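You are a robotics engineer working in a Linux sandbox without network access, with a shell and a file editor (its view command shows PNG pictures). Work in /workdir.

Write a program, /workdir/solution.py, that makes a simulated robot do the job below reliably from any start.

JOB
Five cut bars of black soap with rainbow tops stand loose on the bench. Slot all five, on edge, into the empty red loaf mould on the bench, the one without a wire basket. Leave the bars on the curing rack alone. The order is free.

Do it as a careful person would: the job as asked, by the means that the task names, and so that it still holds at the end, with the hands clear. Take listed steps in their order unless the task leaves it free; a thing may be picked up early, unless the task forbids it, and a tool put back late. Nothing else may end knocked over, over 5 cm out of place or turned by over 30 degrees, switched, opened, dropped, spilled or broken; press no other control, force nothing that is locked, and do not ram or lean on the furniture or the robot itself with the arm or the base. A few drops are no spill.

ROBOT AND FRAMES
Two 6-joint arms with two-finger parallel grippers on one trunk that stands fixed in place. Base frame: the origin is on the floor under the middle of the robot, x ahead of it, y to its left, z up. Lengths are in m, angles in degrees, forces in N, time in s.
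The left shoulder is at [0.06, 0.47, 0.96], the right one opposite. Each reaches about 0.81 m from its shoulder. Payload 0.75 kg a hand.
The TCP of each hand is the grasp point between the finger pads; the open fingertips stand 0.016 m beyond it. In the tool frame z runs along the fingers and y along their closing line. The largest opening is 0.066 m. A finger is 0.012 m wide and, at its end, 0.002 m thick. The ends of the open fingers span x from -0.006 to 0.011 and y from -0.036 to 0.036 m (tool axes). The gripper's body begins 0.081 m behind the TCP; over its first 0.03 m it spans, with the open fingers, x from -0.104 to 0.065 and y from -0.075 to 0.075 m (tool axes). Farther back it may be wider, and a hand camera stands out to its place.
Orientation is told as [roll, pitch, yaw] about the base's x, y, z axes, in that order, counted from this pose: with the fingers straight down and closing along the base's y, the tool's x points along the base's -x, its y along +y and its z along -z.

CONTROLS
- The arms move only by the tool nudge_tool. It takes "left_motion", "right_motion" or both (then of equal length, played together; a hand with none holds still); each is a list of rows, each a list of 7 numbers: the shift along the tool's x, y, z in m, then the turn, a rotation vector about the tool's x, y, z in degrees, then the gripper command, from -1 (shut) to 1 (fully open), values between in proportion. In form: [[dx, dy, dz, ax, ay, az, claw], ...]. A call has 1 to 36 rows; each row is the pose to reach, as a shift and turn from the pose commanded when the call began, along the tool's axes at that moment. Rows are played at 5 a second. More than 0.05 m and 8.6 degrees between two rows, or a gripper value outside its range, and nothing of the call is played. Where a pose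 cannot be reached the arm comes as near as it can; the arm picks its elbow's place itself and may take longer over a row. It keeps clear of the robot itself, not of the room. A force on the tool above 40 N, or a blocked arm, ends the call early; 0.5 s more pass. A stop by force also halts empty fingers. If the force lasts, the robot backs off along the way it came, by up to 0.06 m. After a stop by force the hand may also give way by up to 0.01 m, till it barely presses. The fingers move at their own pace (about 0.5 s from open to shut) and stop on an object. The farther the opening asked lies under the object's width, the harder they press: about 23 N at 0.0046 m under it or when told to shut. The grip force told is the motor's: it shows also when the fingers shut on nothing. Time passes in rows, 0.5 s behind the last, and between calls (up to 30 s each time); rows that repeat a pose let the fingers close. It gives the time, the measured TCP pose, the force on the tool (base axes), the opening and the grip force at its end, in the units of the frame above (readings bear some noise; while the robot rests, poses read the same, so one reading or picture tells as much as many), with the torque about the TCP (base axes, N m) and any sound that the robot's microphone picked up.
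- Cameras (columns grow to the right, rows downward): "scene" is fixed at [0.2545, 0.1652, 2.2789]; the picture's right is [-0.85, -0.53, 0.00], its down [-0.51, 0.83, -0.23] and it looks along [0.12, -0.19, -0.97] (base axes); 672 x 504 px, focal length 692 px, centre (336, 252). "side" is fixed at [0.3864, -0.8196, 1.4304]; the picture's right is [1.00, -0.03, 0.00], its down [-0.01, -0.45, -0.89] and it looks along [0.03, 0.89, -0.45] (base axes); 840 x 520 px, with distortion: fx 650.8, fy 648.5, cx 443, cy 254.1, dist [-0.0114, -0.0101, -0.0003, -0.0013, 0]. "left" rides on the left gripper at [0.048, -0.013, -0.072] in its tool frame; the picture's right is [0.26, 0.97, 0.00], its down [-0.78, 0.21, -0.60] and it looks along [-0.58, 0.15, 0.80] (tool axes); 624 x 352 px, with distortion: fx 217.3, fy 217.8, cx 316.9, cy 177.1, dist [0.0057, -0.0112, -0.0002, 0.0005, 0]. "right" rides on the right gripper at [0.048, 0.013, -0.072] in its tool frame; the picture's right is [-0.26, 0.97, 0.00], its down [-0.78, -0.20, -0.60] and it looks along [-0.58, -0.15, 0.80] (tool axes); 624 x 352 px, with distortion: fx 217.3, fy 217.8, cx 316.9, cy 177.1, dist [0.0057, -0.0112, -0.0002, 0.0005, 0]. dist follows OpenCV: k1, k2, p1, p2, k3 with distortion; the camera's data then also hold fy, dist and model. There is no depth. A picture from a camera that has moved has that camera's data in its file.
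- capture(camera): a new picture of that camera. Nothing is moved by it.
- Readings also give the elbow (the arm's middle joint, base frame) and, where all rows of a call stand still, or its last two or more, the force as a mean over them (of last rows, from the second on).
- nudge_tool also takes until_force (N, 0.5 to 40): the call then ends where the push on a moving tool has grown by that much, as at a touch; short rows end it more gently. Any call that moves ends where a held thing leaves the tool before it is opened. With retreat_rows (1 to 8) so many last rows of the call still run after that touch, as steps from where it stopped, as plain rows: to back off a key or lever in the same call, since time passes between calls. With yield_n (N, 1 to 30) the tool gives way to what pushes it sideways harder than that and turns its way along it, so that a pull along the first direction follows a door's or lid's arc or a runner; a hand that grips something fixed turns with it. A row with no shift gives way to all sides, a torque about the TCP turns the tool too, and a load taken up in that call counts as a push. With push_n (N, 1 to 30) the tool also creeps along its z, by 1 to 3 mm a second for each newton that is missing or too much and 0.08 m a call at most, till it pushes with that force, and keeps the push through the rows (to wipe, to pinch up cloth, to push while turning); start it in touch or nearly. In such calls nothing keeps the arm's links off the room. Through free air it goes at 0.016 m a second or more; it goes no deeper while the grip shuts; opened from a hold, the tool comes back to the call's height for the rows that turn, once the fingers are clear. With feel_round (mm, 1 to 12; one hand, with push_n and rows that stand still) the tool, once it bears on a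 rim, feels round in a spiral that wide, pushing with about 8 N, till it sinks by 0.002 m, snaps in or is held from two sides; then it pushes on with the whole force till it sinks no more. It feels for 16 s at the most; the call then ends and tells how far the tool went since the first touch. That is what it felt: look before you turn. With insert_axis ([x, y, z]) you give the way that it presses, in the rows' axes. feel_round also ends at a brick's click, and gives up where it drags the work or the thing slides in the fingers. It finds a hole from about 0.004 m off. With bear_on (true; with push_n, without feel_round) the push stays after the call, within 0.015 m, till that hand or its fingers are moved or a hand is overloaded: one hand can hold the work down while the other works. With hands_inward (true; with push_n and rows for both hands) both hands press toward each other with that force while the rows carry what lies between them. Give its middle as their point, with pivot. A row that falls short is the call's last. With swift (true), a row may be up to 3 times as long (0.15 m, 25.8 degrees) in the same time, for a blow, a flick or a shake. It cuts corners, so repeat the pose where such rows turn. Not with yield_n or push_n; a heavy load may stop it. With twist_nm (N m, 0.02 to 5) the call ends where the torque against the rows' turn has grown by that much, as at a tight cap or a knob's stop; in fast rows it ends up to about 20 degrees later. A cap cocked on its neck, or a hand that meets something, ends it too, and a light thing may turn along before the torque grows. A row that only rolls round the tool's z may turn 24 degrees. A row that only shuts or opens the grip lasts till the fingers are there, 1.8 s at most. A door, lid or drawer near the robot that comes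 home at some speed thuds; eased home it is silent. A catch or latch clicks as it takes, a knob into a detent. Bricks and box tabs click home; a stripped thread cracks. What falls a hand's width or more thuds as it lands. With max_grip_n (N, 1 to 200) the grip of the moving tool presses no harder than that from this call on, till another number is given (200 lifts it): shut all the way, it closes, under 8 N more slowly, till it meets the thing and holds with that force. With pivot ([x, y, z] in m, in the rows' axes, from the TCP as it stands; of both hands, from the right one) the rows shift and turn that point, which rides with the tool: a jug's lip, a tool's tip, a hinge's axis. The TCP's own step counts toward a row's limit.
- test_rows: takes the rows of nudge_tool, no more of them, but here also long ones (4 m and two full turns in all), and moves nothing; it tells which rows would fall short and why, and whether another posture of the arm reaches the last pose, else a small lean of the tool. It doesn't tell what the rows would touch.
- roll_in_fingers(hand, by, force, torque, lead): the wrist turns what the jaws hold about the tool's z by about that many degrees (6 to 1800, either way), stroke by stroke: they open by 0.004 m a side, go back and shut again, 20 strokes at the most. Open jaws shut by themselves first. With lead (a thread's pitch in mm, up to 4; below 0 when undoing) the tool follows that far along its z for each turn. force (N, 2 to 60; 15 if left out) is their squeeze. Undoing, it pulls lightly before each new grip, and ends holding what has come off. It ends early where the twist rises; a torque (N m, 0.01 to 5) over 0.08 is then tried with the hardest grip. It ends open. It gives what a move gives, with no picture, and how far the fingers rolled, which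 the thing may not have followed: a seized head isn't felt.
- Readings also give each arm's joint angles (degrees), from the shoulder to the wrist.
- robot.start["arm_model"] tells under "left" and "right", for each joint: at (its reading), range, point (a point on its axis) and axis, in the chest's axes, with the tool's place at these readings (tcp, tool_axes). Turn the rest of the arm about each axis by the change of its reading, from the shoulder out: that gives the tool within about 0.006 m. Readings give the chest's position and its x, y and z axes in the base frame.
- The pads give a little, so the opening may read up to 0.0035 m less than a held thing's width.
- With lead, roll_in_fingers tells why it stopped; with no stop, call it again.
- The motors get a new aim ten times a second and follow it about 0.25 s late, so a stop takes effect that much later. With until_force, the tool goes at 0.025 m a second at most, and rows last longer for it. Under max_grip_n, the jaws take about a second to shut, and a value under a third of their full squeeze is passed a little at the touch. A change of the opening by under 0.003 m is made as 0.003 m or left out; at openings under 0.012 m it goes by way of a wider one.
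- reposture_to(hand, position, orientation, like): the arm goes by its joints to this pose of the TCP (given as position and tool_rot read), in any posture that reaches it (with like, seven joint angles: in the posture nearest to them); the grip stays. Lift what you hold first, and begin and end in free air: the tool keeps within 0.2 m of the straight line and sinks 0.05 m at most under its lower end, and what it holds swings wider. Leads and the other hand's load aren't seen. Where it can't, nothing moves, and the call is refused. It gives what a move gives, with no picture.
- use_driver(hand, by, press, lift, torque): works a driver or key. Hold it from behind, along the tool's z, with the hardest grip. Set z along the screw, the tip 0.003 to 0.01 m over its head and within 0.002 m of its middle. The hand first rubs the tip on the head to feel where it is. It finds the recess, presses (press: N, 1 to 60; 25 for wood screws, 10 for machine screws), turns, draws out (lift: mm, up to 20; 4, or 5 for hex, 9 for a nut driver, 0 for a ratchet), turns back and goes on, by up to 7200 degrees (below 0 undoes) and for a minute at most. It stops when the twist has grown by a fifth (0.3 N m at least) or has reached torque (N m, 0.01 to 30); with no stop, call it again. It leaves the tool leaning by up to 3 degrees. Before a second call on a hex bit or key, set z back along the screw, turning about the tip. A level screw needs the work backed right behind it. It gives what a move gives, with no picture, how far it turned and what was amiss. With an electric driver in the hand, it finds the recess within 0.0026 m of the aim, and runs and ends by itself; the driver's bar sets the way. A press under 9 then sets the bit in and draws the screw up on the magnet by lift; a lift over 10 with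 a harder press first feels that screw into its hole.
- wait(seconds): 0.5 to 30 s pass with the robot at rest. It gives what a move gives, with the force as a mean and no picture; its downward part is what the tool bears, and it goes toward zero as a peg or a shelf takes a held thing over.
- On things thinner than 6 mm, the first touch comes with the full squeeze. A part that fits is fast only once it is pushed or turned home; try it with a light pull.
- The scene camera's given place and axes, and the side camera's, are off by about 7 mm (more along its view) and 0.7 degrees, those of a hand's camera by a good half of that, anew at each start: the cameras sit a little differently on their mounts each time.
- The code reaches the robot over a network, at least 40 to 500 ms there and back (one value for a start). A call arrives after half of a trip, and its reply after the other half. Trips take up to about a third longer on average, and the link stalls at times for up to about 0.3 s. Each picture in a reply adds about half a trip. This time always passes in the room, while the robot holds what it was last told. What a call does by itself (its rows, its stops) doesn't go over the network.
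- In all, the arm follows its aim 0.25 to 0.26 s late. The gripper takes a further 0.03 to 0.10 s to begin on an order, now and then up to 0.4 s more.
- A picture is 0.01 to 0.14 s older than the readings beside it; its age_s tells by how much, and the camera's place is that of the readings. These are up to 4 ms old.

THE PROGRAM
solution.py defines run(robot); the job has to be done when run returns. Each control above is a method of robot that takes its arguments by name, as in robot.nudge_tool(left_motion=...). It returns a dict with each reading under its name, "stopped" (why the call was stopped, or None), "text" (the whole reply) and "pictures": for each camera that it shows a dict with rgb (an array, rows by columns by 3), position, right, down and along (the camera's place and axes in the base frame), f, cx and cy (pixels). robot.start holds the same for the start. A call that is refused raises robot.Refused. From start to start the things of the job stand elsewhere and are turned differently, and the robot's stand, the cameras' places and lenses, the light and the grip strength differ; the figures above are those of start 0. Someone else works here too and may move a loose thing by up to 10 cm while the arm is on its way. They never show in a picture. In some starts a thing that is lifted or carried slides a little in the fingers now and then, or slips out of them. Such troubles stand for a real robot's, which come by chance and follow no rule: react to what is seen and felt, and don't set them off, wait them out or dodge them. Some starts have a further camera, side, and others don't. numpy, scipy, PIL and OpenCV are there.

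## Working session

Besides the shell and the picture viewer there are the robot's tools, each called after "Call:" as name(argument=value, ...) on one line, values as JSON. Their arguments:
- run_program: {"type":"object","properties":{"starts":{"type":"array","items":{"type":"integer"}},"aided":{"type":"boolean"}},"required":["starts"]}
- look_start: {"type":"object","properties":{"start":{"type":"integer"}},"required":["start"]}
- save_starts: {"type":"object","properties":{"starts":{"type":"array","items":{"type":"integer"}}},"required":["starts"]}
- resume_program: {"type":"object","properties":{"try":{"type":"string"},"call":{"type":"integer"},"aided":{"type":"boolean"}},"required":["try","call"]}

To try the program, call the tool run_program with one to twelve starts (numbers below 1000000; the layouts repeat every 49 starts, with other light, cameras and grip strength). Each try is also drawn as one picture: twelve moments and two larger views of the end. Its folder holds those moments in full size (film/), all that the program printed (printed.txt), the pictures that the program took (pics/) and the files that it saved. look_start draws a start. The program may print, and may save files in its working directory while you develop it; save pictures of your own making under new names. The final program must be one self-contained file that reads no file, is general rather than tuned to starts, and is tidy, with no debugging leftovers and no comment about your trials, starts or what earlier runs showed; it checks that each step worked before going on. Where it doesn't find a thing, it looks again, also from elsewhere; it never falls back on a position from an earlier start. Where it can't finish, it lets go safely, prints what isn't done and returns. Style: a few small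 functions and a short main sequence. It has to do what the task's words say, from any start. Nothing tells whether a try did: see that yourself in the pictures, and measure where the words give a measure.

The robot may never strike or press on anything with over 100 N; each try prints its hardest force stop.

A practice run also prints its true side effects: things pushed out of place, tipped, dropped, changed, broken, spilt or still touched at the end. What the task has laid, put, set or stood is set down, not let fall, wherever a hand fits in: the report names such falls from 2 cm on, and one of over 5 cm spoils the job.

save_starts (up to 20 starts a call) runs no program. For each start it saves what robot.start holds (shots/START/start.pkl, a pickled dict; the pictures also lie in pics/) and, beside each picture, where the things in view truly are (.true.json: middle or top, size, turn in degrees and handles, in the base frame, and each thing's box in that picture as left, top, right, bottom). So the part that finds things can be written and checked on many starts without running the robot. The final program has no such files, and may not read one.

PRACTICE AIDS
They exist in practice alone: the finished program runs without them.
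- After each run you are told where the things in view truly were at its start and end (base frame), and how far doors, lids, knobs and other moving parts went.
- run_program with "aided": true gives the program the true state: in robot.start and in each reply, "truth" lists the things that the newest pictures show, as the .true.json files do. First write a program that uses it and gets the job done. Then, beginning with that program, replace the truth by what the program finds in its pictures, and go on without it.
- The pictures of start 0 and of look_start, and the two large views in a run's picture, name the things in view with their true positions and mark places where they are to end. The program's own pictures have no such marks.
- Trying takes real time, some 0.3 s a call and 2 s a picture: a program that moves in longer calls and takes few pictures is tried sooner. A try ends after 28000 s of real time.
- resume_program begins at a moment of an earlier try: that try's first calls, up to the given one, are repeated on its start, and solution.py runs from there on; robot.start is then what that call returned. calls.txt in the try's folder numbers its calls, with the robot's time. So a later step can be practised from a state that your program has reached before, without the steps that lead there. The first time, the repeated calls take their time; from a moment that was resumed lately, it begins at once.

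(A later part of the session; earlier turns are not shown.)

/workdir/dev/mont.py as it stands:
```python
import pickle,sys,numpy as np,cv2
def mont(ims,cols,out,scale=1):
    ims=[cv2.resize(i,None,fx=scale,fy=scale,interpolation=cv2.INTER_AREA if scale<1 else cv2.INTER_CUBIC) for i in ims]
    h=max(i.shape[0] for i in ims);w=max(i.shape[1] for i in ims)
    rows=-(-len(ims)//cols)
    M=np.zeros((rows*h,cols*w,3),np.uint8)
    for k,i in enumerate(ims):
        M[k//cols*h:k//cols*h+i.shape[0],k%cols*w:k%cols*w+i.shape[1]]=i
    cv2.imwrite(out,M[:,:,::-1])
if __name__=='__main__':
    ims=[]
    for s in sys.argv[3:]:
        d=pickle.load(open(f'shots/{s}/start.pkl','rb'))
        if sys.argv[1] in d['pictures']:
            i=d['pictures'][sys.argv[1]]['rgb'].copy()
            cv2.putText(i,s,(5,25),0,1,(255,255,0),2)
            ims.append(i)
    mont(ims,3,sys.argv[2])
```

View /tmp/m3.png

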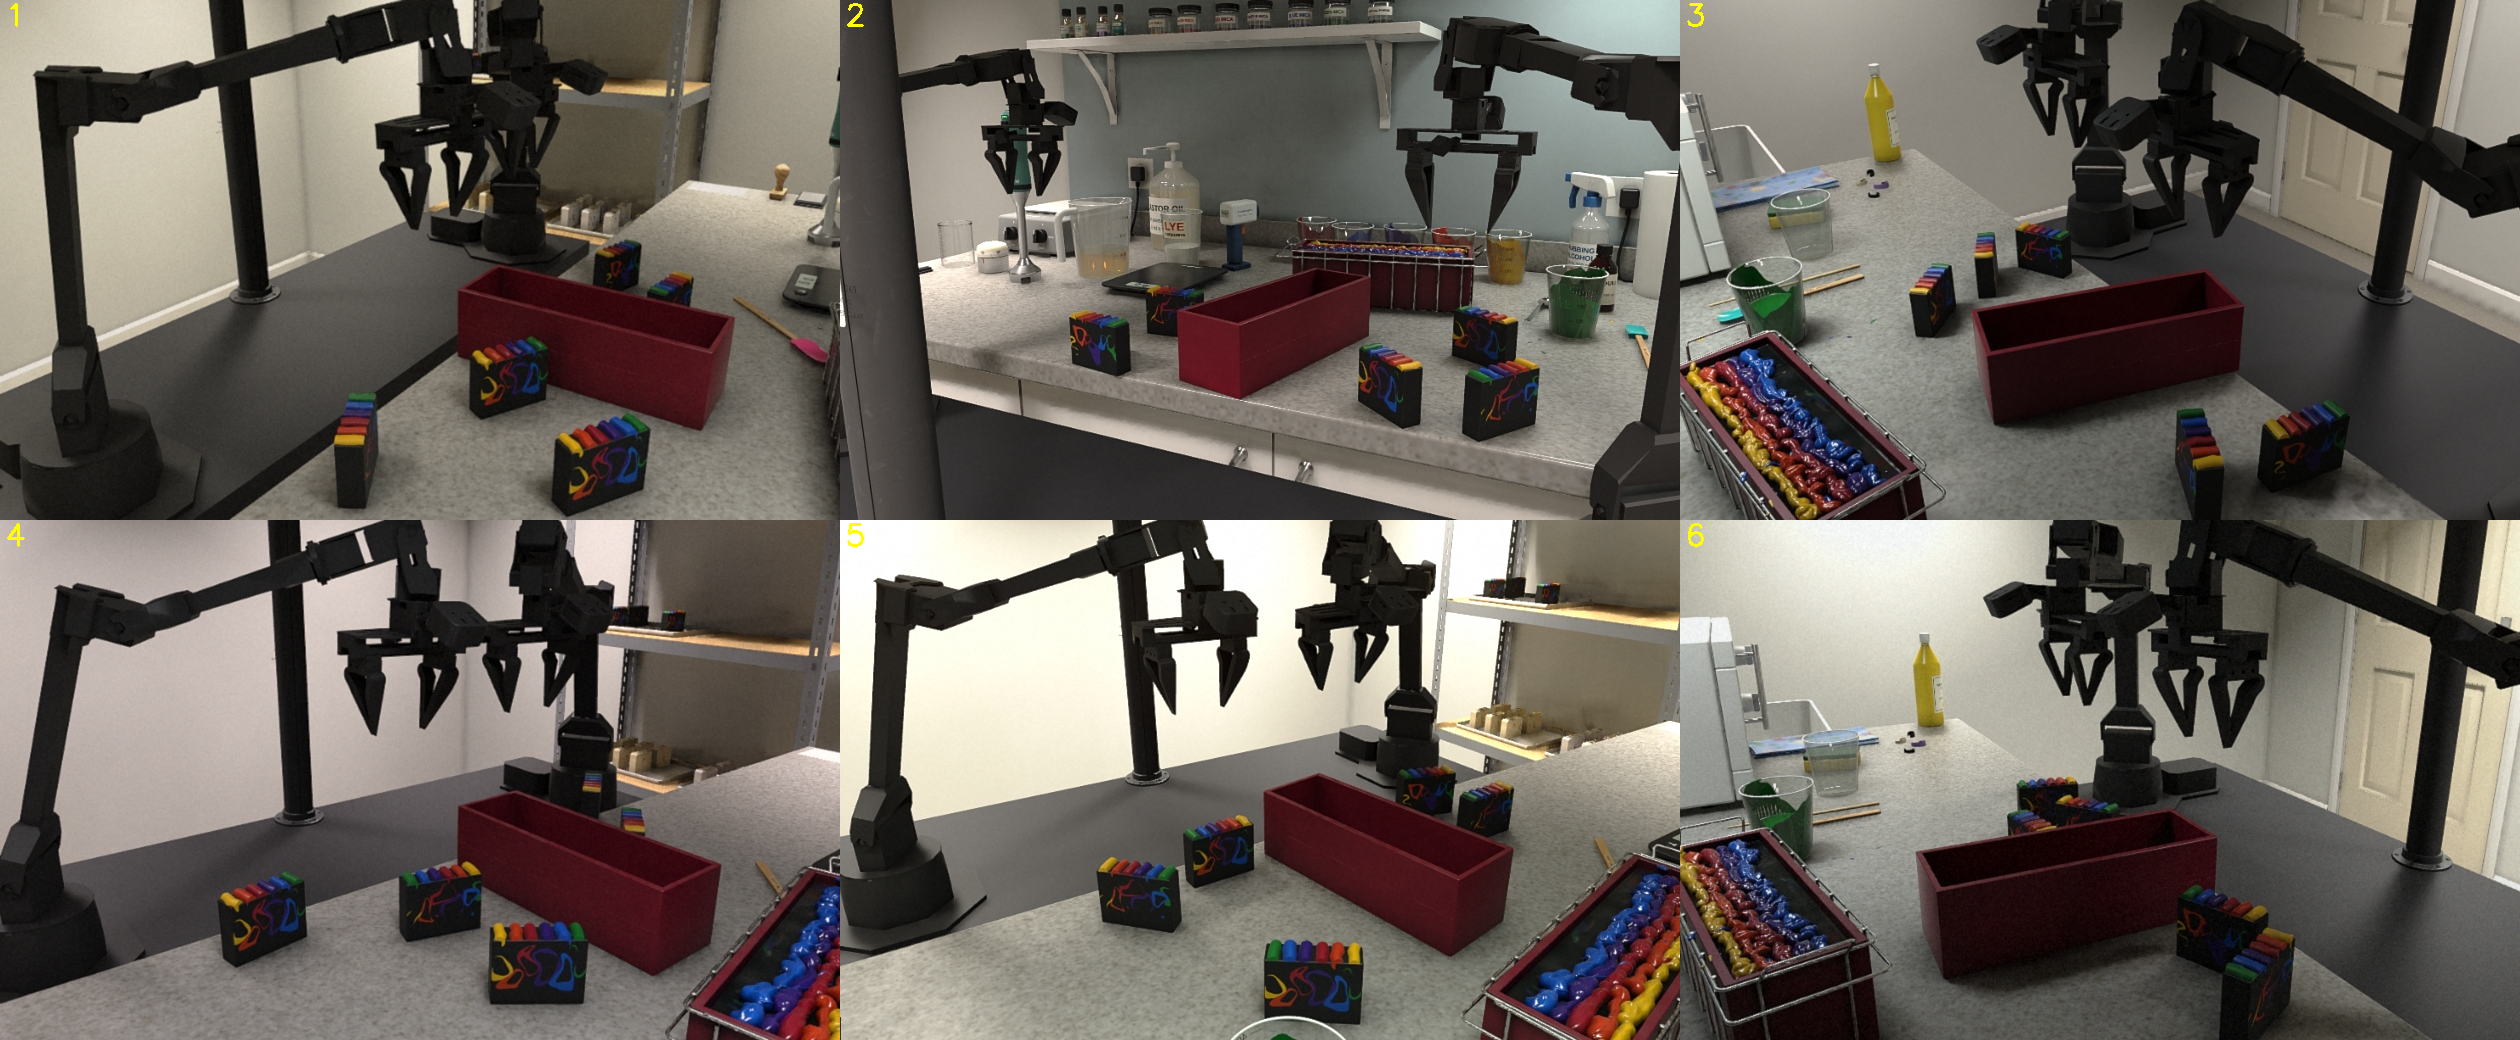

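View /tmp/z.png

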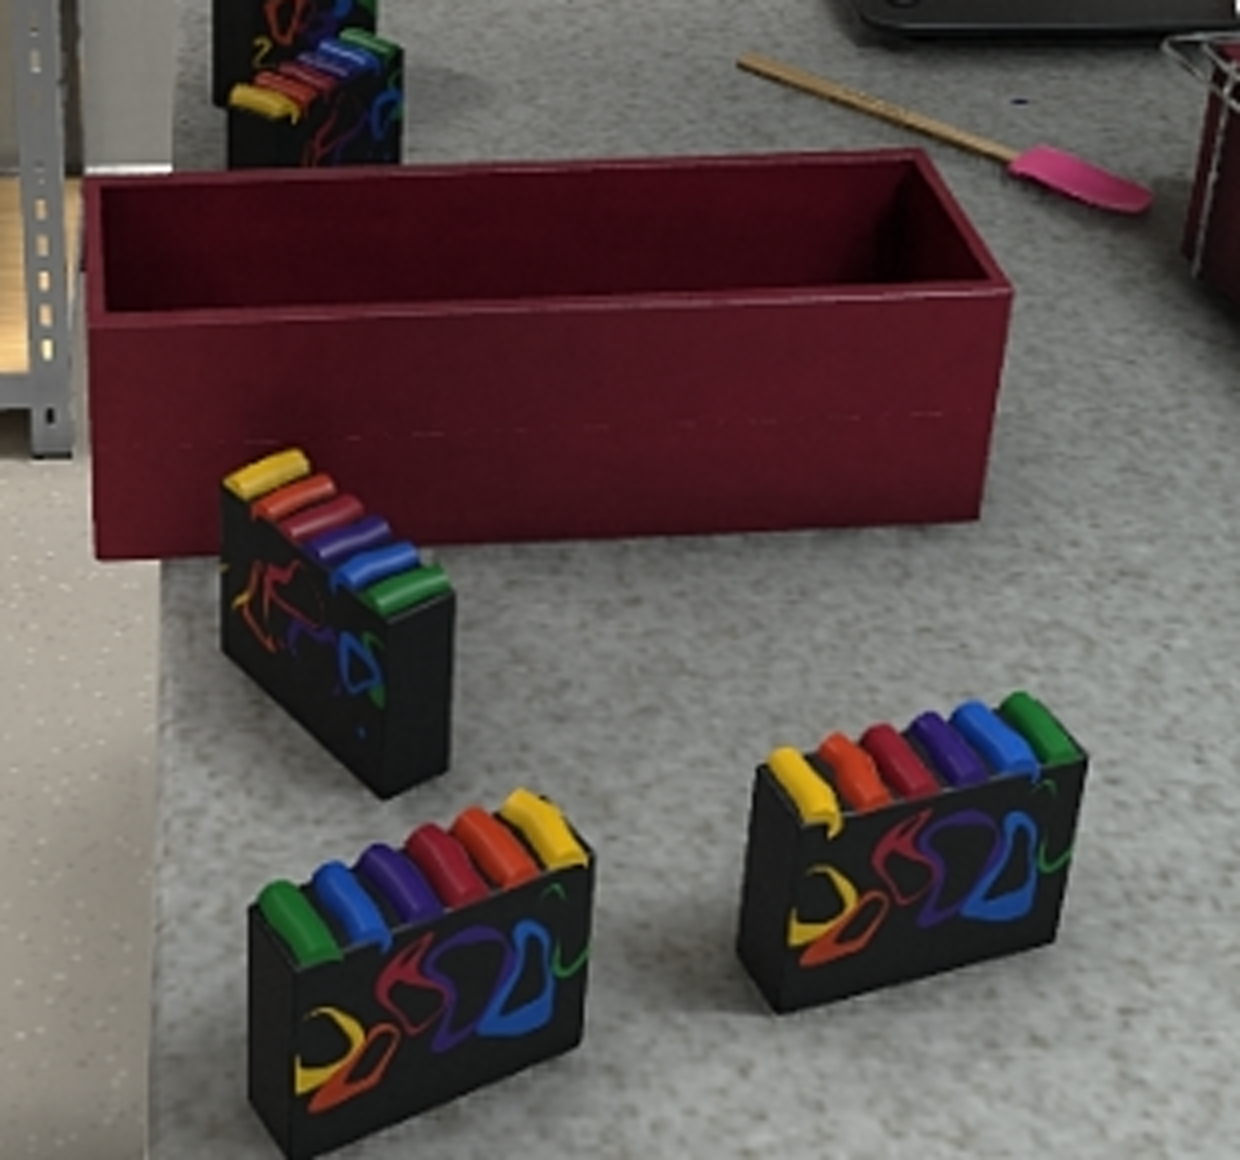

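```bash
cd /workdir; cat > dev/lib0.py <<'E'
import pickle, time
import numpy as np, cv2
from scipy.spatial.transform import Rotation as Rot
R0=np.diag([-1.,1,-1])
def rv(v): return Rot.from_rotvec(np.asarray(v,float),degrees=True).as_matrix()
def rpy(r): return Rot.from_euler('xyz',r,degrees=True).as_matrix()@R0
def torpy(R): return Rot.from_matrix(R@R0).as_euler('xyz',degrees=True)
class Rig:
    def __init__(s,robot):
        s.r=robot; s.last=dict(robot.start); s.log=[('start',None,robot.start)]; s.claw={'left':1,'right':1}
        s.cmd={h:s.pose(h) for h in ('left','right')}
    def call(s,name,**k):
        t=time.time()
        r=getattr(s.r,name)(**k); s.last.update(r); s.log.append((name,k,r)); return r
    def pose(s,h): return np.array(s.last[h+'_position']),rpy(s.last[h+'_tool_rot'])
    def move(s,h,p,R,claw=None,step=0.03,astep=7,hold=1,rel='cmd',**k):
        if claw is not None: s.claw[h]=claw
        p0,Ra=s.cmd[h] if rel=='cmd' else s.pose(h)
        d=Ra.T@(np.array(p)-p0); w=Rot.from_matrix(Ra.T@R).as_rotvec(degrees=True)
        n=int(max(1,np.ceil(np.linalg.norm(d)/step),np.ceil(np.linalg.norm(w)/astep)))
        rows=[[*(d*(i+1)/n),*(w*(i+1)/n),s.claw[h]] for i in range(n)]
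        rows+= [rows[-1]]*hold
        rows=[[float(x) for x in r] for r in rows]
        r=s.call('nudge_tool',**{h+'_motion':rows},**k)
        pc,Rc=s.cmd[h]; s.cmd[h]=(pc+Rc@d,Rc@rv(w))
        print('%5.1f'%r['clock'],h,'cmd',np.round(s.cmd[h][0],4),np.round(torpy(s.cmd[h][1]),1),'got',r[h+'_position'],r[h+'_tool_rot'],'F',r[h+'_contact_force'],'M',r[h+'_moment'],'gap',r[h+'_finger_gap'],r[h+'_finger_force'],r['stopped'],list(r['pictures']))
        return r
    def save(s,n='log.pkl'): pickle.dump(s.log,open(n,'wb'))
E
cat > dev/e1.py <<'E'
def run(robot):
    g=Rig(robot)
    try:
        T=robot.start['truth']; print(T)
        T=T['things'] if isinstance(T,dict) else T
        m=[t for t in T if t['name']=='empty loaf mould'][0]
        r=g.move('left',[0.25,0.4,1.15],rpy([0,0,0]))
        print(r['text']); print(r.keys())
        c=np.array(m['centre'])
        for yaw in (0,90):
          for dz in (0.13,0.07):
            g.move('right',[c[0]-0.03,c[1],0.995+dz],rpy([0,0,yaw]))
            r=g.call('capture',camera='right')
        print(r['text']); print(r.keys())
        r=g.call('capture',camera='side')
        r=g.call('capture',camera='scene')
        for d in range(1,9):
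            g.move('right',[c[0]-0.03,c[1]+0.001*d,0.995+0.07],rpy([0,0,90]))
        for d in range(7,-1,-1):
            g.move('right',[c[0]-0.03,c[1]+0.001*d,0.995+0.07],rpy([0,0,90]))
        r=g.call('test_rows',right_motion=[[0,0.3,0,0,0,0,1]]); print(r)
        r=g.call('test_rows',right_motion=[[0,-0.3,0,0,0,0,1]]); print(r)
    finally: g.save()
E
cat dev/lib0.py dev/e1.py > solution.py
```

```text
(no output)
```

Call:
run_program(starts=[22], aided=true)

```text
start 22: the program ran to its end; ended at 38 s after 29 calls; force stops 0; side effects: none; picture: runs/004_start22/film.png
truly, at the start (base frame, m): bar of rainbow soap middle [0.341, 0.165, 0.936], turned -17.0 degrees; spare mould top [0.329, -0.012, 0.906], turned -180.0 degrees; bar of rainbow soap middle [0.288, -0.218, 0.936], turned -65.0 degrees; bar of rainbow soap middle [0.477, 0.128, 0.936], turned 166.0 degrees; bar of rainbow soap middle [0.315, -0.112, 0.936], turned -19.0 degrees; bar of rainbow soap middle [0.427, -0.262, 0.936], turned 26.0 degrees; empty loaf mould middle [0.329, -0.012, 0.947], turned -180.0 degrees; pink spatula spoon middle [0.562, 0.258, 0.904], turned -47.0 degrees; cup of green batter middle [0.67, -0.325, 0.95], turned -80.0 degrees
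truly, at the end (base frame, m): bar of rainbow soap middle [0.341, 0.165, 0.936], turned -17.0 degrees; spare mould top [0.329, -0.012, 0.906], turned -180.0 degrees; bar of rainbow soap middle [0.288, -0.218, 0.936], turned -65.0 degrees; bar of rainbow soap middle [0.477, 0.128, 0.936], turned 166.0 degrees; bar of rainbow soap middle [0.315, -0.112, 0.936], turned -19.0 degrees; bar of rainbow soap middle [0.427, -0.262, 0.936], turned 26.0 degrees; empty loaf mould middle [0.329, -0.012, 0.947], turned -180.0 degrees; kitchen scale tare button middle [0.574, 0.37, 0.919], slid to -0.0 (shut 0.0, open 0.002); pink spatula spoon middle [0.562, 0.258, 0.904], turned -47.0 degrees; wire basket middle [0.714, 0.002, 0.957], turned -79.0 degrees; rainbow soap loaf middle [0.715, -0.001, 0.952]; loaf mould middle [0.715, 0.0, 0.953], turned -79.0 degrees; key of the stick blender middle [0.545, 0.71, 1.208], slid to -0.0 (shut 0.0, open 0.003)
truly, parts that move: kitchen scale tare button slides from 0 (shut) to 2 (open) mm: -0 at the start, -0 to -0 on the way, -0 at the end; key of the stick blender slides from 0 (shut) to 3 (open) mm: -0 at the start, -0 to -0 on the way, -0 at the end
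: -0.0, 'shut_open': [0.0, 0.003]}], 'pictures': {}}
{'stopped': None, 'text': 'right hand would fall short: row 1 (row 1: the arm is stretched; short by 0.225 m and 0.0 degrees; no clear posture reaches the last pose from here)', 'right hand would fall short': 'row 1 (row 1: the arm is stretched; short by 0.225 m and 0.0 degrees; no clear posture reaches the last pose from here)', 'truth': [{'name': 'bar of rainbow soap', 'centre': [0.341, 0.165, 0.936], 'size': [0.088, 0.026, 0.073], 'yaw': -17.0, 'tilt': 0, 'foot_top_z': [0.9, 0.972]}, {'name': 'spare mould', 'top': [0.329, -0.012, 0.906], 'size': [0.296, 0.089], 'yaw': -180.0}, {'name': 'bar of rainbow soap', 'centre': [0.288, -0.218, 0.936], 'size': [0.088, 0.026, 0.073], 'yaw': -65.0, 'tilt': 0, 'foot_top_z': [0.9, 0.972]}, {'name': 'bar of rainbow soap', 'centre': [0.477, 0.128, 0.936], 'size': [0.088, 0.026, 0.073], 'yaw': 166.0, 'tilt': 0, 'foot_top_z': [0.9, 0.972]}, {'name': 'bar of rainbow soap', 'centre': [0.315, -0.112, 0.936], 'size': [0.088, 0.026, 0.073], 'yaw': -19.0, 'tilt': 0, 'foot_top_z': [0.9, 0.972]}, {'name': 'bar of rainbow soap', 'centre': [0.427, -0.262, 0.936], 'size': [0.088, 0.026, 0.073], 'yaw': 26.0, 'tilt': 0, 'foot_top_z': [0.9, 0.972]}, {'name': 'empty loaf mould', 'centre': [0.329, -0.012, 0.947], 'size': [0.308, 0.104, 0.095], 'yaw': -180.0, 'tilt': 0, 'foot_top_z': [0.9, 0.995]}, {'name': 'kitchen scale tare button', 'centre': [0.574, 0.37, 0.919], 'handles': [[0.574, 0.37, 0.921]], 'moves': 'slides', 'axis': [0.0, 0.0, -1.0], 'now': -0.0, 'shut_open': [0.0, 0.002]}, {'name': 'pink spatula spoon', 'centre': [0.562, 0.258, 0.904], 'size': [0.21, 0.028, 0.009], 'yaw': -47.0, 'tilt': 1, 'foot_top_z': [0.898, 0.91], 'handles': [[0.535, 0.287, 0.903]]}, {'name': 'wire basket', 'centre':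 [0.714, 0.002, 0.957], 'size': [0.37, 0.118, 0.114], 'yaw': -79.0, 'tilt': 0, 'foot_top_z': [0.9, 1.014], 'handles': [[0.677, 0.164, 1.013], [0.743, -0.173, 1.013]]}, {'name': 'rainbow soap loaf', 'centre': [0.715, -0.001, 0.952], 'corners': [[0.786, -0.136, 0.942], [0.73, 0.152, 0.942], [0.644, 0.136, 0.942], [0.7, -0.153, 0.942]], 'top_z': 1.001}, {'name': 'loaf mould', 'centre': [0.715, 0.0, 0.953], 'size': [0.308, 0.104, 0.095], 'yaw': -79.0, 'tilt': 0, 'foot_top_z': [0.906, 1.001]}, {'name': 'key of the stick blender', 'centre': [0.545, 0.71, 1.208], 'handles': [[0.542, 0.71, 1.208]], 'moves': 'slides', 'axis': [1.0, 0.0, 0.0], 'now': -0.0, 'shut_open': [0.0, 0.003]}], 'pictures': {}}
```

```bash
cd /workdir; ls -R runs | head -80; cut -c1-330 runs/004_start22/printed.txt; cat runs/004_start22/calls.txt | cut -c1-200 | head
```

```text
runs:
004_start22

runs/004_start22:
calls.txt
film
film.png
log.pkl
pics
printed.txt
solution.py

runs/004_start22/film:
00_0s.png
01_5s.png
02_5s.png
03_12s.png
04_16s.png
05_21s.png
06_21s.png
07_26s.png
08_31s.png
09_37s.png
10_37s.png
11_38s.png

runs/004_start22/pics:
000_left.json
000_left.png
000_right.json
000_right.png
000_scene.json
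000_scene.png
000_side.json
000_side.png
004_right.json
004_right.png
006_right.json
006_right.png
009_right.json
009_right.png
011_right.json
011_right.png
012_side.json
012_side.png
013_scene.json
013_scene.png
[{'name': 'bar of rainbow soap', 'centre': [0.341, 0.165, 0.936], 'size': [0.088, 0.026, 0.073], 'yaw': -17.0, 'tilt': 0, 'foot_top_z': [0.9, 0.972]}, {'name': 'spare mould', 'top': [0.329, -0.012, 0.906], 'size': [0.296, 0.089], 'yaw': -180.0}, {'name': 'bar of rainbow soap', 'centre': [0.288, -0.218, 0.936], 'size': [0.088, 0.
  3.2 left cmd [0.25 0.4  1.15] [-0.  0.  0.] got [0.2531, 0.3998, 1.1495] [-0.4, 0.1, 0.3] F [8.6, -4.4, 7.5] M [-0.05, -0.45, 0.12] gap 0.066 0.1 None []
clock: 3.2
left_position: [0.2531, 0.3998, 1.1495]
left_tool_rot: [-0.4, 0.1, 0.3]
left_contact_force: [8.6, -4.4, 7.5]
left_moment: [-0.05, -0.45, 0.12]
left_finger_gap: 0.066
left_finger_force: 0.1
left_joint angles: [19.6, -26.3, 0.0, 98.1, 0.5, 108.2, 19.9]
left_elbow: [-0.015, 0.4969, 1.255]
right_position: [0.2995, -0.1885, 1.1247]
right_tool_rot: [-0.4, 0.4, 0.1]
right_contact_force: [2.5, 2.1, 3.9]
right_moment: [-0.23, 0.07, -0.04]
right_finger_gap: 0.066
right_finger_force: 0.1
right_joint angles: [49.5, 3.8, 0.0, 72.9, 0.1, 103.9, 49.4]
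right_elbow: [0.1119, -0.4098, 1.2553]
left joints allow a turn about the tool's z of: [190.0, -150.0]
chest position: [-0.0001, 0.0003, 0.9601]
chest axes: [[1.0, 0.0, 0.0], [0.0, 1.0, 0.0], [0.0, 0.0, 1.0]]
dict_keys(['stopped', 'text', 'clock', 'left_position', 'left_tool_rot', 'left_contact_force', 'left_moment', 'left_finger_gap', 'left_finger_force', 'left_joint angles', 'left_elbow', 'right_position', 'right_tool_rot', 'right_contact_force', 'right_moment', 'right_finger_gap', 'right_finger_force', 'right_joint angles', 'right
  5.3 right cmd [ 0.299 -0.012  1.125] [ 0.  0. -0.] got [0.2992, -0.051, 1.1261] [0.1, 0.0, 0.1] F [-7.0, -12.0, -6.3] M [0.26, -0.05, 0.11] gap 0.066 0.1 None []
  7.6 right cmd [ 0.299 -0.012  1.065] [ 0.  0. -0.] got [0.3008, -0.0468, 1.0497] [-1.4, 0.8, 0.1] F [14.7, 26.8, 9.8] M [-0.24, 0.14, 0.04] gap 0.066 0.0 None []
 11.8 right cmd [ 0.299 -0.012  1.125] [ 0.  0. 90.] got [0.2991, -0.0513, 1.1268] [-0.2, 0.0, 89.9] F [-4.1, -9.8, -4.4] M [0.34, -0.09, 0.02] gap 0.066 0.1 None []
 14.1 right cmd [ 0.299 -0.012  1.065] [ 0.  0. 90.] got [0.301, -0.0472, 1.0494] [0.6, 1.8, 90.2] F [15.1, 24.8, 9.3] M [-0.27, 0.11, -0.01] gap 0.066 0.0 None []
taken
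dict_keys(['stopped', 'text', 'taken', 'truth', 'pictures'])
 17.2 right cmd [ 0.299 -0.011  1.065] [ 0.  0. 90.] got [0.3006, -0.0473, 1.0498] [0.6, 1.7, 90.2] F [7.3, 10.2, 1.0] M [-0.12, -0.02, 0.03] gap 0.066 0.0 None []
 18.5 right cmd [ 0.299 -0.01   1.065] [ 0.  0. 90.] got [0.3006, -0.047, 1.0503] [0.6, 1.7, 90.2] F [3.8, 5.5, -1.5] M [-0.1, 0.0, 0.05] gap 0.066 0.1 None []
 19.8 right cmd [ 0.299 -0.009  1.065] [ 0.  0. 90.] got [0.3008, -0.0466, 1.0528] [0.4, 1.4, 90.2] F [-5.2, -10.0, -9.7] M [0.27, -0.18, 0.03] gap 0.066 0.0 None []
 21.1 right cmd [ 0.299 -0.008  1.065] [ 0.  0. 90.] got [0.3003, -0.0465, 1.054] [0.4, 1.3, 90.2] F [-4.6, -10.2, -10.1] M [0.25, -0.19, 0.02] gap 0.066 0.0 None []
 22.3 right cmd [ 0.299 -0.007  1.065] [ 0.  0. 90.] got [0.2998, -0.0453, 1.0589] [0.1, 0.9, 90.2] F [-8.2, -14.9, -11.9] M [0.27, -0.16, 0.03] gap 0.066 0.0 None []
 23.6 right cmd [ 0.299 -0.006  1.065] [ 0.  0. 90.] got [0.2994, -0.0446, 1.0612] [0.0, 0.6, 90.2] F [-10.0, -17.8, -12.2] M [0.28, -0.18, 0.02] gap 0.066 0.2 None []
 24.9 right cmd [ 0.299 -0.005  1.065] [ 0.  0. 90.] got [0.2994, -0.0444, 1.0616] [0.0, 0.6, 90.2] F [-8.4, -15.7, -10.5] M [0.22, -0.16, 0.04] gap 0.066 0.1 None []
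 26.2 right cmd [ 0.299 -0.004  1.065] [ 0.  0. 90.] got [0.2992, -0.0437, 1.0647] [-0.2, 0.3, 90.2] F [-11.6, -22.0, -12.1] M [0.26, -0.14, 0.04] gap 0.066 0.0 None []
 27.5 right cmd [ 0.299 -0.005  1.065] [ 0.  0. 90.] got [0.2992, -0.0436, 1.0648] [-0.2, 0.2, 90.2] F [-4.5, -7.7, -2.2] M [0.04, -0.03, 0.01] gap 0.066 0.0 None []
 28.8 right cmd [ 0.299 -0.006  1.065] [ 0.  0. 90.] got [0.2991, -0.0435, 1.0647] [-0.2, 0.3, 90.2] F [0.8, 1.4, 2.9] M [-0.13, 0.05, 0.03] gap 0.066 0.0 None []
 30.1 right cmd [ 0.299 -0.007  1.065] [ 0.  0. 90.] got [0.2988, -0.0439, 1.0617] [0.0, 0.5, 90.2] F [7.4, 12.9, 9.7] M [-0.28, 0.15, 0.04] gap 0.066 0.0 None []
 31.4 right cmd [ 0.299 -0.008  1.065] [ 0.  0. 90.] got [0.2987, -0.0441, 1.0574] [0.2, 0.9, 90.2] F [10.1, 17.3, 9.4] M [-0.3, 0.13, 0.03] gap 0.066 0.0 None []
 32.7 right cmd [ 0.299 -0.009  1.065] [ 0.  0. 90.] got [0.2983, -0.0449, 1.0541] [0.4, 1.2, 90.2] F [4.9, 11.3, 4.4] M [-0.04, 0.04, -0.02] gap 0.066 0.1 None []
 34.0 right cmd [ 0.299 -0.01   1.065] [ 0.  0. 90.] got [0.2992, -0.0453, 1.0543] [0.3, 1.2, 90.2] F [5.1, 9.3, 1.7] M [0.05, -0.02, -0.05] gap 0.066 0.1 None []
 35.3 right cmd [ 0.299 -0.011  1.065] [ 0.  0. 90.] got [0.2989, -0.0456, 1.0525] [0.5, 1.4, 90.1] F [12.9, 22.7, 9.7] M [-0.28, 0.11, -0.03] gap 0.066 0.1 None []
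 36.5 right cmd [ 0.299 -0.012  1.065] [ 0.  0. 90.] got [0.299, -0.0461, 1.0515] [0.5, 1.5, 90.1] F [12.5, 23.9, 9.2] M [-0.22, 0.11, -0.02] gap 0.066 0.1 None []
{'stopped': None, 'text': 'every row is in reach', 'every row is in reach': '', 'truth': [{'name': 'bar of rainbow soap', 'centre': [0.341, 0.165, 0.936], 'size': [0.088, 0.026, 0.073], 'yaw': -17.0, 'tilt': 0, 'foot_top_z': [0.9, 0.972]}, {'name': 'spare mould', 'top': [0.329, -0.012, 0.906], 'size': [0.296, 0.089], 'yaw': -180
{'stopped': None, 'text': 'right hand would fall short: row 1 (row 1: the arm is stretched; short by 0.225 m and 0.0 degrees; no clear posture reaches the last pose from here)', 'right hand would fall short': 'row 1 (row 1: the arm is stretched; short by 0.225 m and 0.0 degrees; no clear posture reaches the last pose from here)'
1 3.2 s nudge_tool
2 5.3 s nudge_tool
3 5.7 s capture
4 7.6 s nudge_tool
5 8.0 s capture
6 11.8 s nudge_tool
7 12.2 s capture
8 14.1 s nudge_tool
9 14.5 s capture
10 15.1 s capture
```

View /workdir/runs/004_start22/film.png

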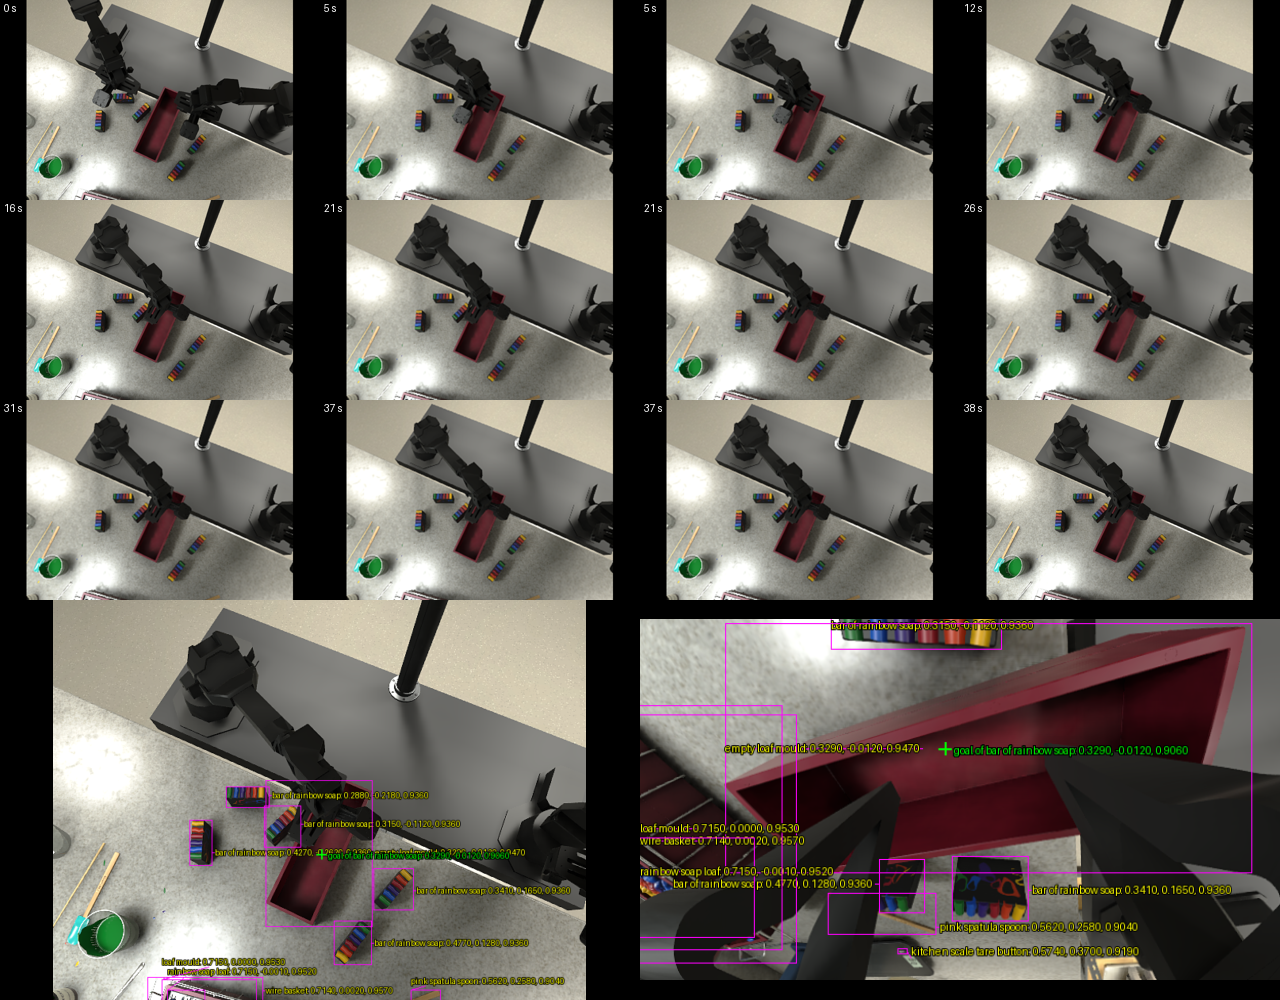

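```bash
cd /workdir; python3 - <<'E'
import cv2,numpy as np,sys
sys.path.insert(0,'dev')
from mont import mont
ims=[cv2.imread(f'runs/004_start22/pics/{n}_right.png')[:,:,::-1] for n in ('004','006','009','011')]
mont(ims,2,'/tmp/z.png',1.6)
E
```

```text
(no output)
```

View /tmp/z.png

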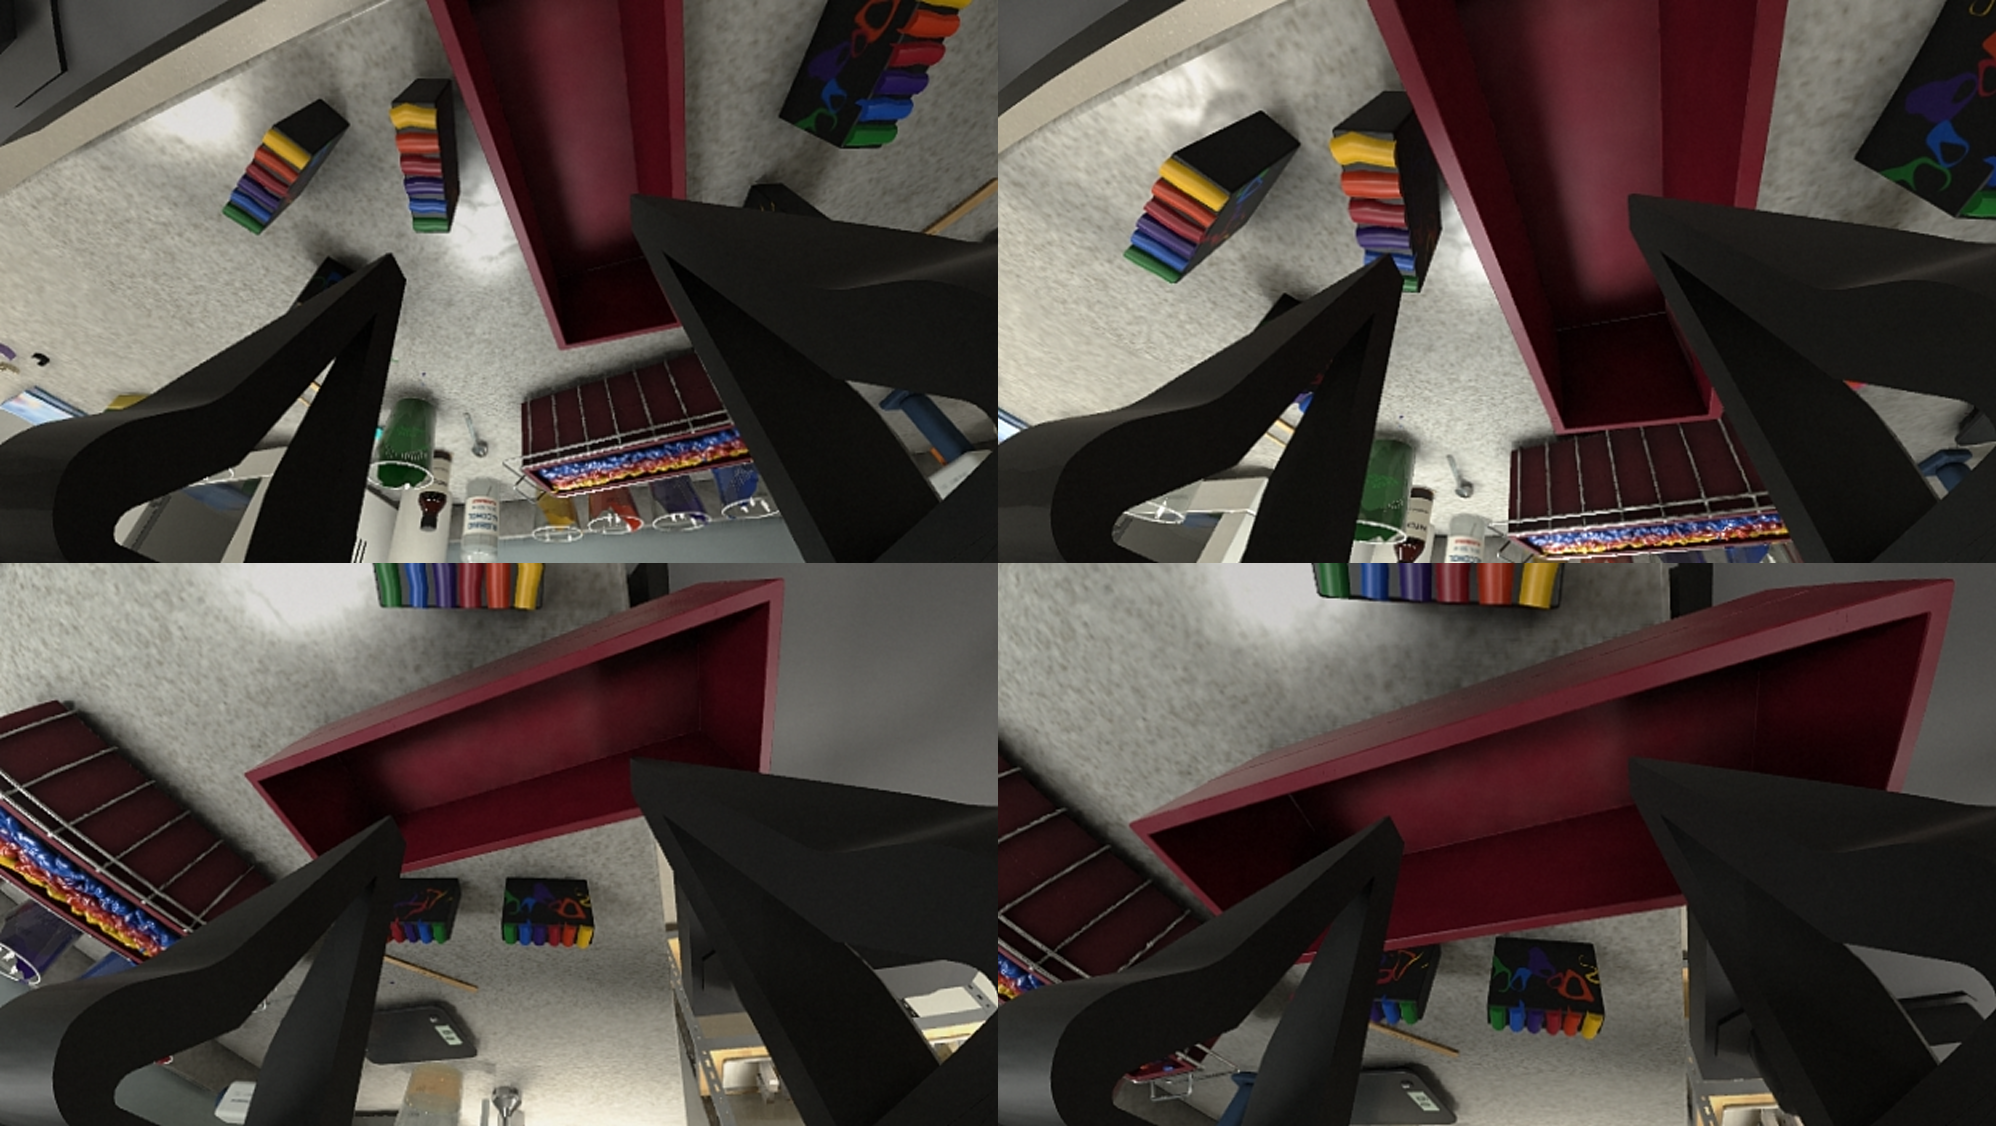

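```bash
cd /workdir; cat > dev/layouts.py <<'E'
import pickle,json,glob,numpy as np
def layout(s):
    th={}
    for f in glob.glob(f'/workdir/shots/{s}/pics/*.true.json'):
        for t in json.load(open(f))['things']:
            th[(t['name'],tuple(t.get('centre',t.get('top',[0]))))]=t
    m=[t for t in th.values() if t['name']=='empty loaf mould'][0]
    b=[t for t in th.values() if t['name']=='bar of rainbow soap']
    return m,b,list(th.values())
E
cat > dev/reach.py <<'E'
from layouts import *
SH={'L':np.array([.06,.47,.96]),'R':np.array([.06,-.47,.96])}
def need(S,p,u,lim,phi=0):
    # least in-plane tilt
    u=u*np.sign(u@(S-p)); n=np.cross(u,[0,0,1]); n*=np.sign(n@(S-p))
    for th in range(0,90):
        t=np.radians(th);f=np.radians(phi)
        up=np.array([0,0,1])*np.cos(f)+n*np.sin(f)
        w=p+0.2*(np.sin(t)*u+np.cos(t)*up)
        if np.linalg.norm(w-S)<=lim: return th
    return 99
for s in range(49):
    m,b,_=layout(s)
    c=np.array(m['centre']);y=np.radians(m['yaw']);a=np.array([np.cos(y),np.sin(y),0]);a*=np.sign(a[0]);u=np.cross([0,0,1],a)
    out=[]
    for h in 'LR':
        out.append(h+' '+' '.join('%2d/%2d'%(need(SH[h],np.r_[(c+a*o)[:2],1.06],u,0.585,10),need(SH[h],np.r_[(c+a*o)[:2],0.965],u,0.585,3)) for o in (-.108,-.064,-.02,.024,.068)))
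    bs=[]
    for t in b:
        p=np.array(t['centre']);y=np.radians(t['yaw']);h='L' if (p-c)[1]>0 else 'R'
        bs.append(h+'%d'%need(SH[h],np.r_[p[:2],0.99],np.array([np.cos(y),np.sin(y),0]),0.585,3))
    print('%2d'%s,c[:2],'%4d'%m['yaw'],' | '.join(out),' '.join(sorted(bs)))
E
cd dev; python3 reach.py
```

```text
 0 [ 0.499 -0.043] -177 L 29/20 37/28 47/39 62/53 99/99 | R  4/ 0 15/ 5 27/18 43/34 70/57 L0 L0 R0 R0 R4
 1 [ 0.435 -0.05 ]    0 L 20/10 26/17 35/26 45/36 60/51 | R  0/ 0  0/ 0  9/ 0 19/10 32/23 L0 L0 R0 R0 R0
 2 [ 0.378 -0.01 ]  168 L  0/ 0  3/ 0 13/ 3 25/16 41/31 | R  5/ 0  8/ 0 11/ 1 15/ 6 21/12 L0 L0 R0 R0 R0
 3 [0.352 0.002]  165 L  0/ 0  0/ 0  4/ 0 16/ 6 31/22 | R  8/ 0  9/ 0 11/ 0 14/ 4 18/ 8 L0 L0 R0 R0 R0
 4 [0.414 0.039]    0 L  0/ 0  0/ 0  8/ 0 17/ 7 28/19 | R 14/ 5 20/11 28/19 37/28 49/40 L0 L0 R0 R0 R9
 5 [0.453 0.034] -172 L  6/ 0 11/ 1 17/ 8 25/16 35/27 | R 15/ 5 25/15 37/28 54/44 99/74 L0 L0 R0 R0 R23
 6 [0.407 0.027]  177 L  0/ 0  0/ 0  9/ 0 19/10 31/22 | R 12/ 2 17/ 7 23/14 31/22 41/32 L0 L0 R0 R0 R0
 7 [0.362 0.094]  165 L  0/ 0  0/ 0  0/ 0  0/ 0  3/ 0 | R 32/21 32/22 34/24 37/28 41/32 L0 L0 R0 R0 R0
 8 [0.445 0.039]    6 L  2/ 0  7/ 0 15/ 5 23/14 33/25 | R 16/ 6 24/15 35/27 50/41 76/63 L0 L0 R0 R0 R7
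 9 [ 0.442 -0.027] -171 L 20/10 24/15 29/21 36/28 46/37 | R  0/ 0  4/ 0 17/ 6 31/22 52/41 L0 L0 R0 R0 R0
10 [0.416 0.056]  -20 L  0/ 0  0/ 0  0/ 0 19/ 6 46/33 | R 30/20 31/21 33/23 35/26 40/31 L0 L0 R0 R0 R0
11 [0.352 0.011]    4 L  0/ 0  1/ 0  5/ 0 11/ 1 19/ 9 | R  0/ 0  3/ 0 10/ 0 18/ 8 28/19 L0 L0 R0 R0 R0
12 [0.4   0.061]   -4 L  0/ 0  0/ 0  0/ 0  8/ 0 21/11 | R 21/11 25/16 31/22 38/29 47/39 L0 L0 R0 R0 R11
13 [ 0.347 -0.008] -174 L  3/ 0  6/ 0 10/ 0 15/ 5 21/12 | R  0/ 0  0/ 0  3/ 0 12/ 2 22/13 L0 L0 R0 R0 R0
14 [0.42  0.067] -174 L  0/ 0  0/ 0  3/ 0 11/ 1 20/11 | R 20/10 28/19 37/29 50/42 72/61 L0 L0 R0 R0 R0
15 [ 0.408 -0.023]    7 L 14/ 3 18/ 8 23/13 29/20 37/29 | R  0/ 0  0/ 0 10/ 0 22/12 36/27 L0 L0 R0 R0 R0
16 [0.341 0.054] -179 L  0/ 0  0/ 0  0/ 0  0/ 0  6/ 0 | R 11/ 0 15/ 5 20/11 27/18 35/26 L0 L0 R0 R0 R4
17 [ 0.454 -0.027]   -1 L 16/ 7 24/15 33/24 45/36 62/53 | R  3/ 0 10/ 0 19/10 30/21 43/34 L0 L0 R0 R0 R28
18 [0.385 0.   ]    0 L  1/ 0  6/ 0 13/ 3 21/11 30/21 | R  1/ 0  6/ 0 13/ 3 21/11 30/21 L0 L0 R0 R0 R0
19 [0.443 0.041] -174 L  1/ 0  7/ 0 14/ 4 22/13 32/23 | R 16/ 6 25/16 35/27 50/41 75/62 L0 L0 R0 R0 R39
20 [ 0.345 -0.011]  169 L  0/ 0  0/ 0  8/ 0 18/ 8 30/21 | R  1/ 0  3/ 0  6/ 0 10/ 0 15/ 5 L0 L0 R0 R0 R8
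21 [ 0.385 -0.05 ]    0 L 14/ 4 19/10 25/16 33/25 43/35 | R  0/ 0  0/ 0  0/ 0  8/ 0 18/ 8 L0 L7 R0 R0 R9
22 [ 0.329 -0.012] -180 L  0/ 0  3/ 0  8/ 0 14/ 4 21/12 | R  0/ 0  0/ 0  1/ 0  7/ 0 15/ 6 L0 L0 R0 R0 R0
23 [0.457 0.139]   -9 L  0/ 0  0/ 0  0/ 0  3/ 0 25/12 | R 50/41 55/46 62/54 75/65 99/99 L0 L0 R0 R0 R17
24 [0.357 0.01 ]   -6 L  0/ 0  0/ 0  4/ 0 13/ 4 24/15 | R  5/ 0  8/ 0 12/ 2 17/ 8 24/15 L0 L0 R0 R0 R30
25 [ 0.464 -0.034] -176 L 22/12 28/19 36/27 46/38 61/52 | R  0/ 0  9/ 0 20/10 34/24 52/42 L0 L15 R0 R0 R16
26 [ 0.439 -0.063]   -7 L 21/12 30/21 41/33 57/48 99/78 | R  0/ 0  1/ 0  8/ 0 16/ 6 26/17 L0 L0 R0 R0 R0
27 [0.385 0.   ]    0 L  1/ 0  6/ 0 13/ 3 21/11 30/21 | R  1/ 0  6/ 0 13/ 3 21/11 30/21 L0 L0 R0 R0 R0
28 [0.376 0.015]  -97 L 53/43 32/22 16/ 6  4/ 0  0/ 0 | R  0/ 0  0/ 0 16/ 3 44/30 99/99 L0 L0 R0 R0 R0
29 [0.428 0.052] -166 L  1/ 0  5/ 0  9/ 0 15/ 5 22/13 | R 13/ 3 24/15 38/29 59/48 99/99 L0 L0 R0 R0 R0
30 [ 0.385 -0.019]   -1 L  5/ 0 11/ 1 17/ 8 26/17 36/27 | R  0/ 0  1/ 0  8/ 0 16/ 6 25/16 L0 L0 R0 R0 R9
31 [0.368 0.003]  177 L  0/ 0  1/ 0  9/ 0 17/ 7 27/18 | R  2/ 0  6/ 0 11/ 1 18/ 8 26/17 L0 L0 R0 R0 R29
32 [ 0.391 -0.004]   86 L 99/72 47/37 28/18 13/ 2  0/ 0 | R  0/ 0  0/ 0 11/ 0 32/20 63/49 L0 L0 R0 R0 R0
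33 [ 0.386 -0.044] -179 L 13/ 3 18/ 8 24/15 32/23 41/33 | R  0/ 0  0/ 0  1/ 0 10/ 0 20/11 L0 L0 R0 R0 R0
34 [0.485 0.1  ]    0 L  0/ 0  0/ 0  8/ 0 22/12 39/29 | R 40/32 50/41 63/54 99/78 99/99 L0 L0 R0 R34 R9
35 [ 0.437 -0.044] -179 L 19/10 25/16 33/25 43/35 57/48 | R  0/ 0  2/ 0 11/ 1 22/12 35/26 L0 L2 R0 R0 R19
36 [0.449 0.101] -176 L  0/ 0  0/ 0  0/ 0 10/ 0 22/12 | R 34/25 42/34 54/46 74/63 99/99 L0 L0 R0 R16 R16
37 [0.35  0.052] -177 L  0/ 0  0/ 0  0/ 0  0/ 0  8/ 0 | R 10/ 0 15/ 5 21/11 28/19 38/29 L0 L0 R0 R0 R24
38 [ 0.491 -0.028]   15 L 29/20 33/25 39/30 46/37 55/47 | R  0/ 0 15/ 4 35/24 67/52 99/99 L0 L0 R0 R0 R0
39 [0.369 0.033]  176 L  0/ 0  0/ 0  0/ 0  9/ 0 20/10 | R 11/ 0 14/ 4 19/ 9 25/16 33/24 L0 L0 R0 R0 R3
40 [0.391 0.022]   -5 L  0/ 0  0/ 0  7/ 0 17/ 7 29/20 | R 10/ 0 14/ 4 20/10 26/17 34/26 L0 L0 R0 R0 R0
41 [ 0.435 -0.05 ]    0 L 20/10 26/17 35/26 45/36 60/51 | R  0/ 0  0/ 0  9/ 0 19/10 32/23 L0 L12 R0 R0 R1
42 [ 0.404 -0.001]  179 L  2/ 0  9/ 0 16/ 6 25/16 36/28 | R  3/ 0  9/ 0 16/ 6 24/15 34/26 L0 L1 R0 R0 R0
43 [0.481 0.096]   10 L  0/ 0  2/ 0  9/ 0 19/ 9 30/21 | R 37/28 51/42 75/63 99/99 99/99 L0 L0 R0 R0 R6
44 [0.485 0.   ]    0 L 15/ 5 23/14 33/25 47/38 68/57 | R 15/ 5 23/14 33/25 47/38 68/57 L0 L0 R0 R0 R11
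45 [ 0.417 -0.024]   -7 L  7/ 0 15/ 5 25/16 37/28 54/45 | R  3/ 0  7/ 0 13/ 3 20/11 29/20 L0 L0 R0 R0 R0
46 [ 0.488 -0.119]   80 L 99/99 99/99 99/99 99/75 59/50 | R  0/ 0  0/ 0  4/ 0 18/ 8 34/24 L0 L0 R0 R0 R0
47 [0.38  0.047]  180 L  0/ 0  0/ 0  0/ 0  7/ 0 17/ 8 | R 13/ 3 18/ 8 24/15 32/23 41/33 L0 L0 R0 R0 R14
48 [0.421 0.161]  163 L  0/ 0  0/ 0  0/ 0  0/ 0  2/ 0 | R 56/46 57/48 60/51 65/56 73/63 L0 L0 R0 R0 R21
```

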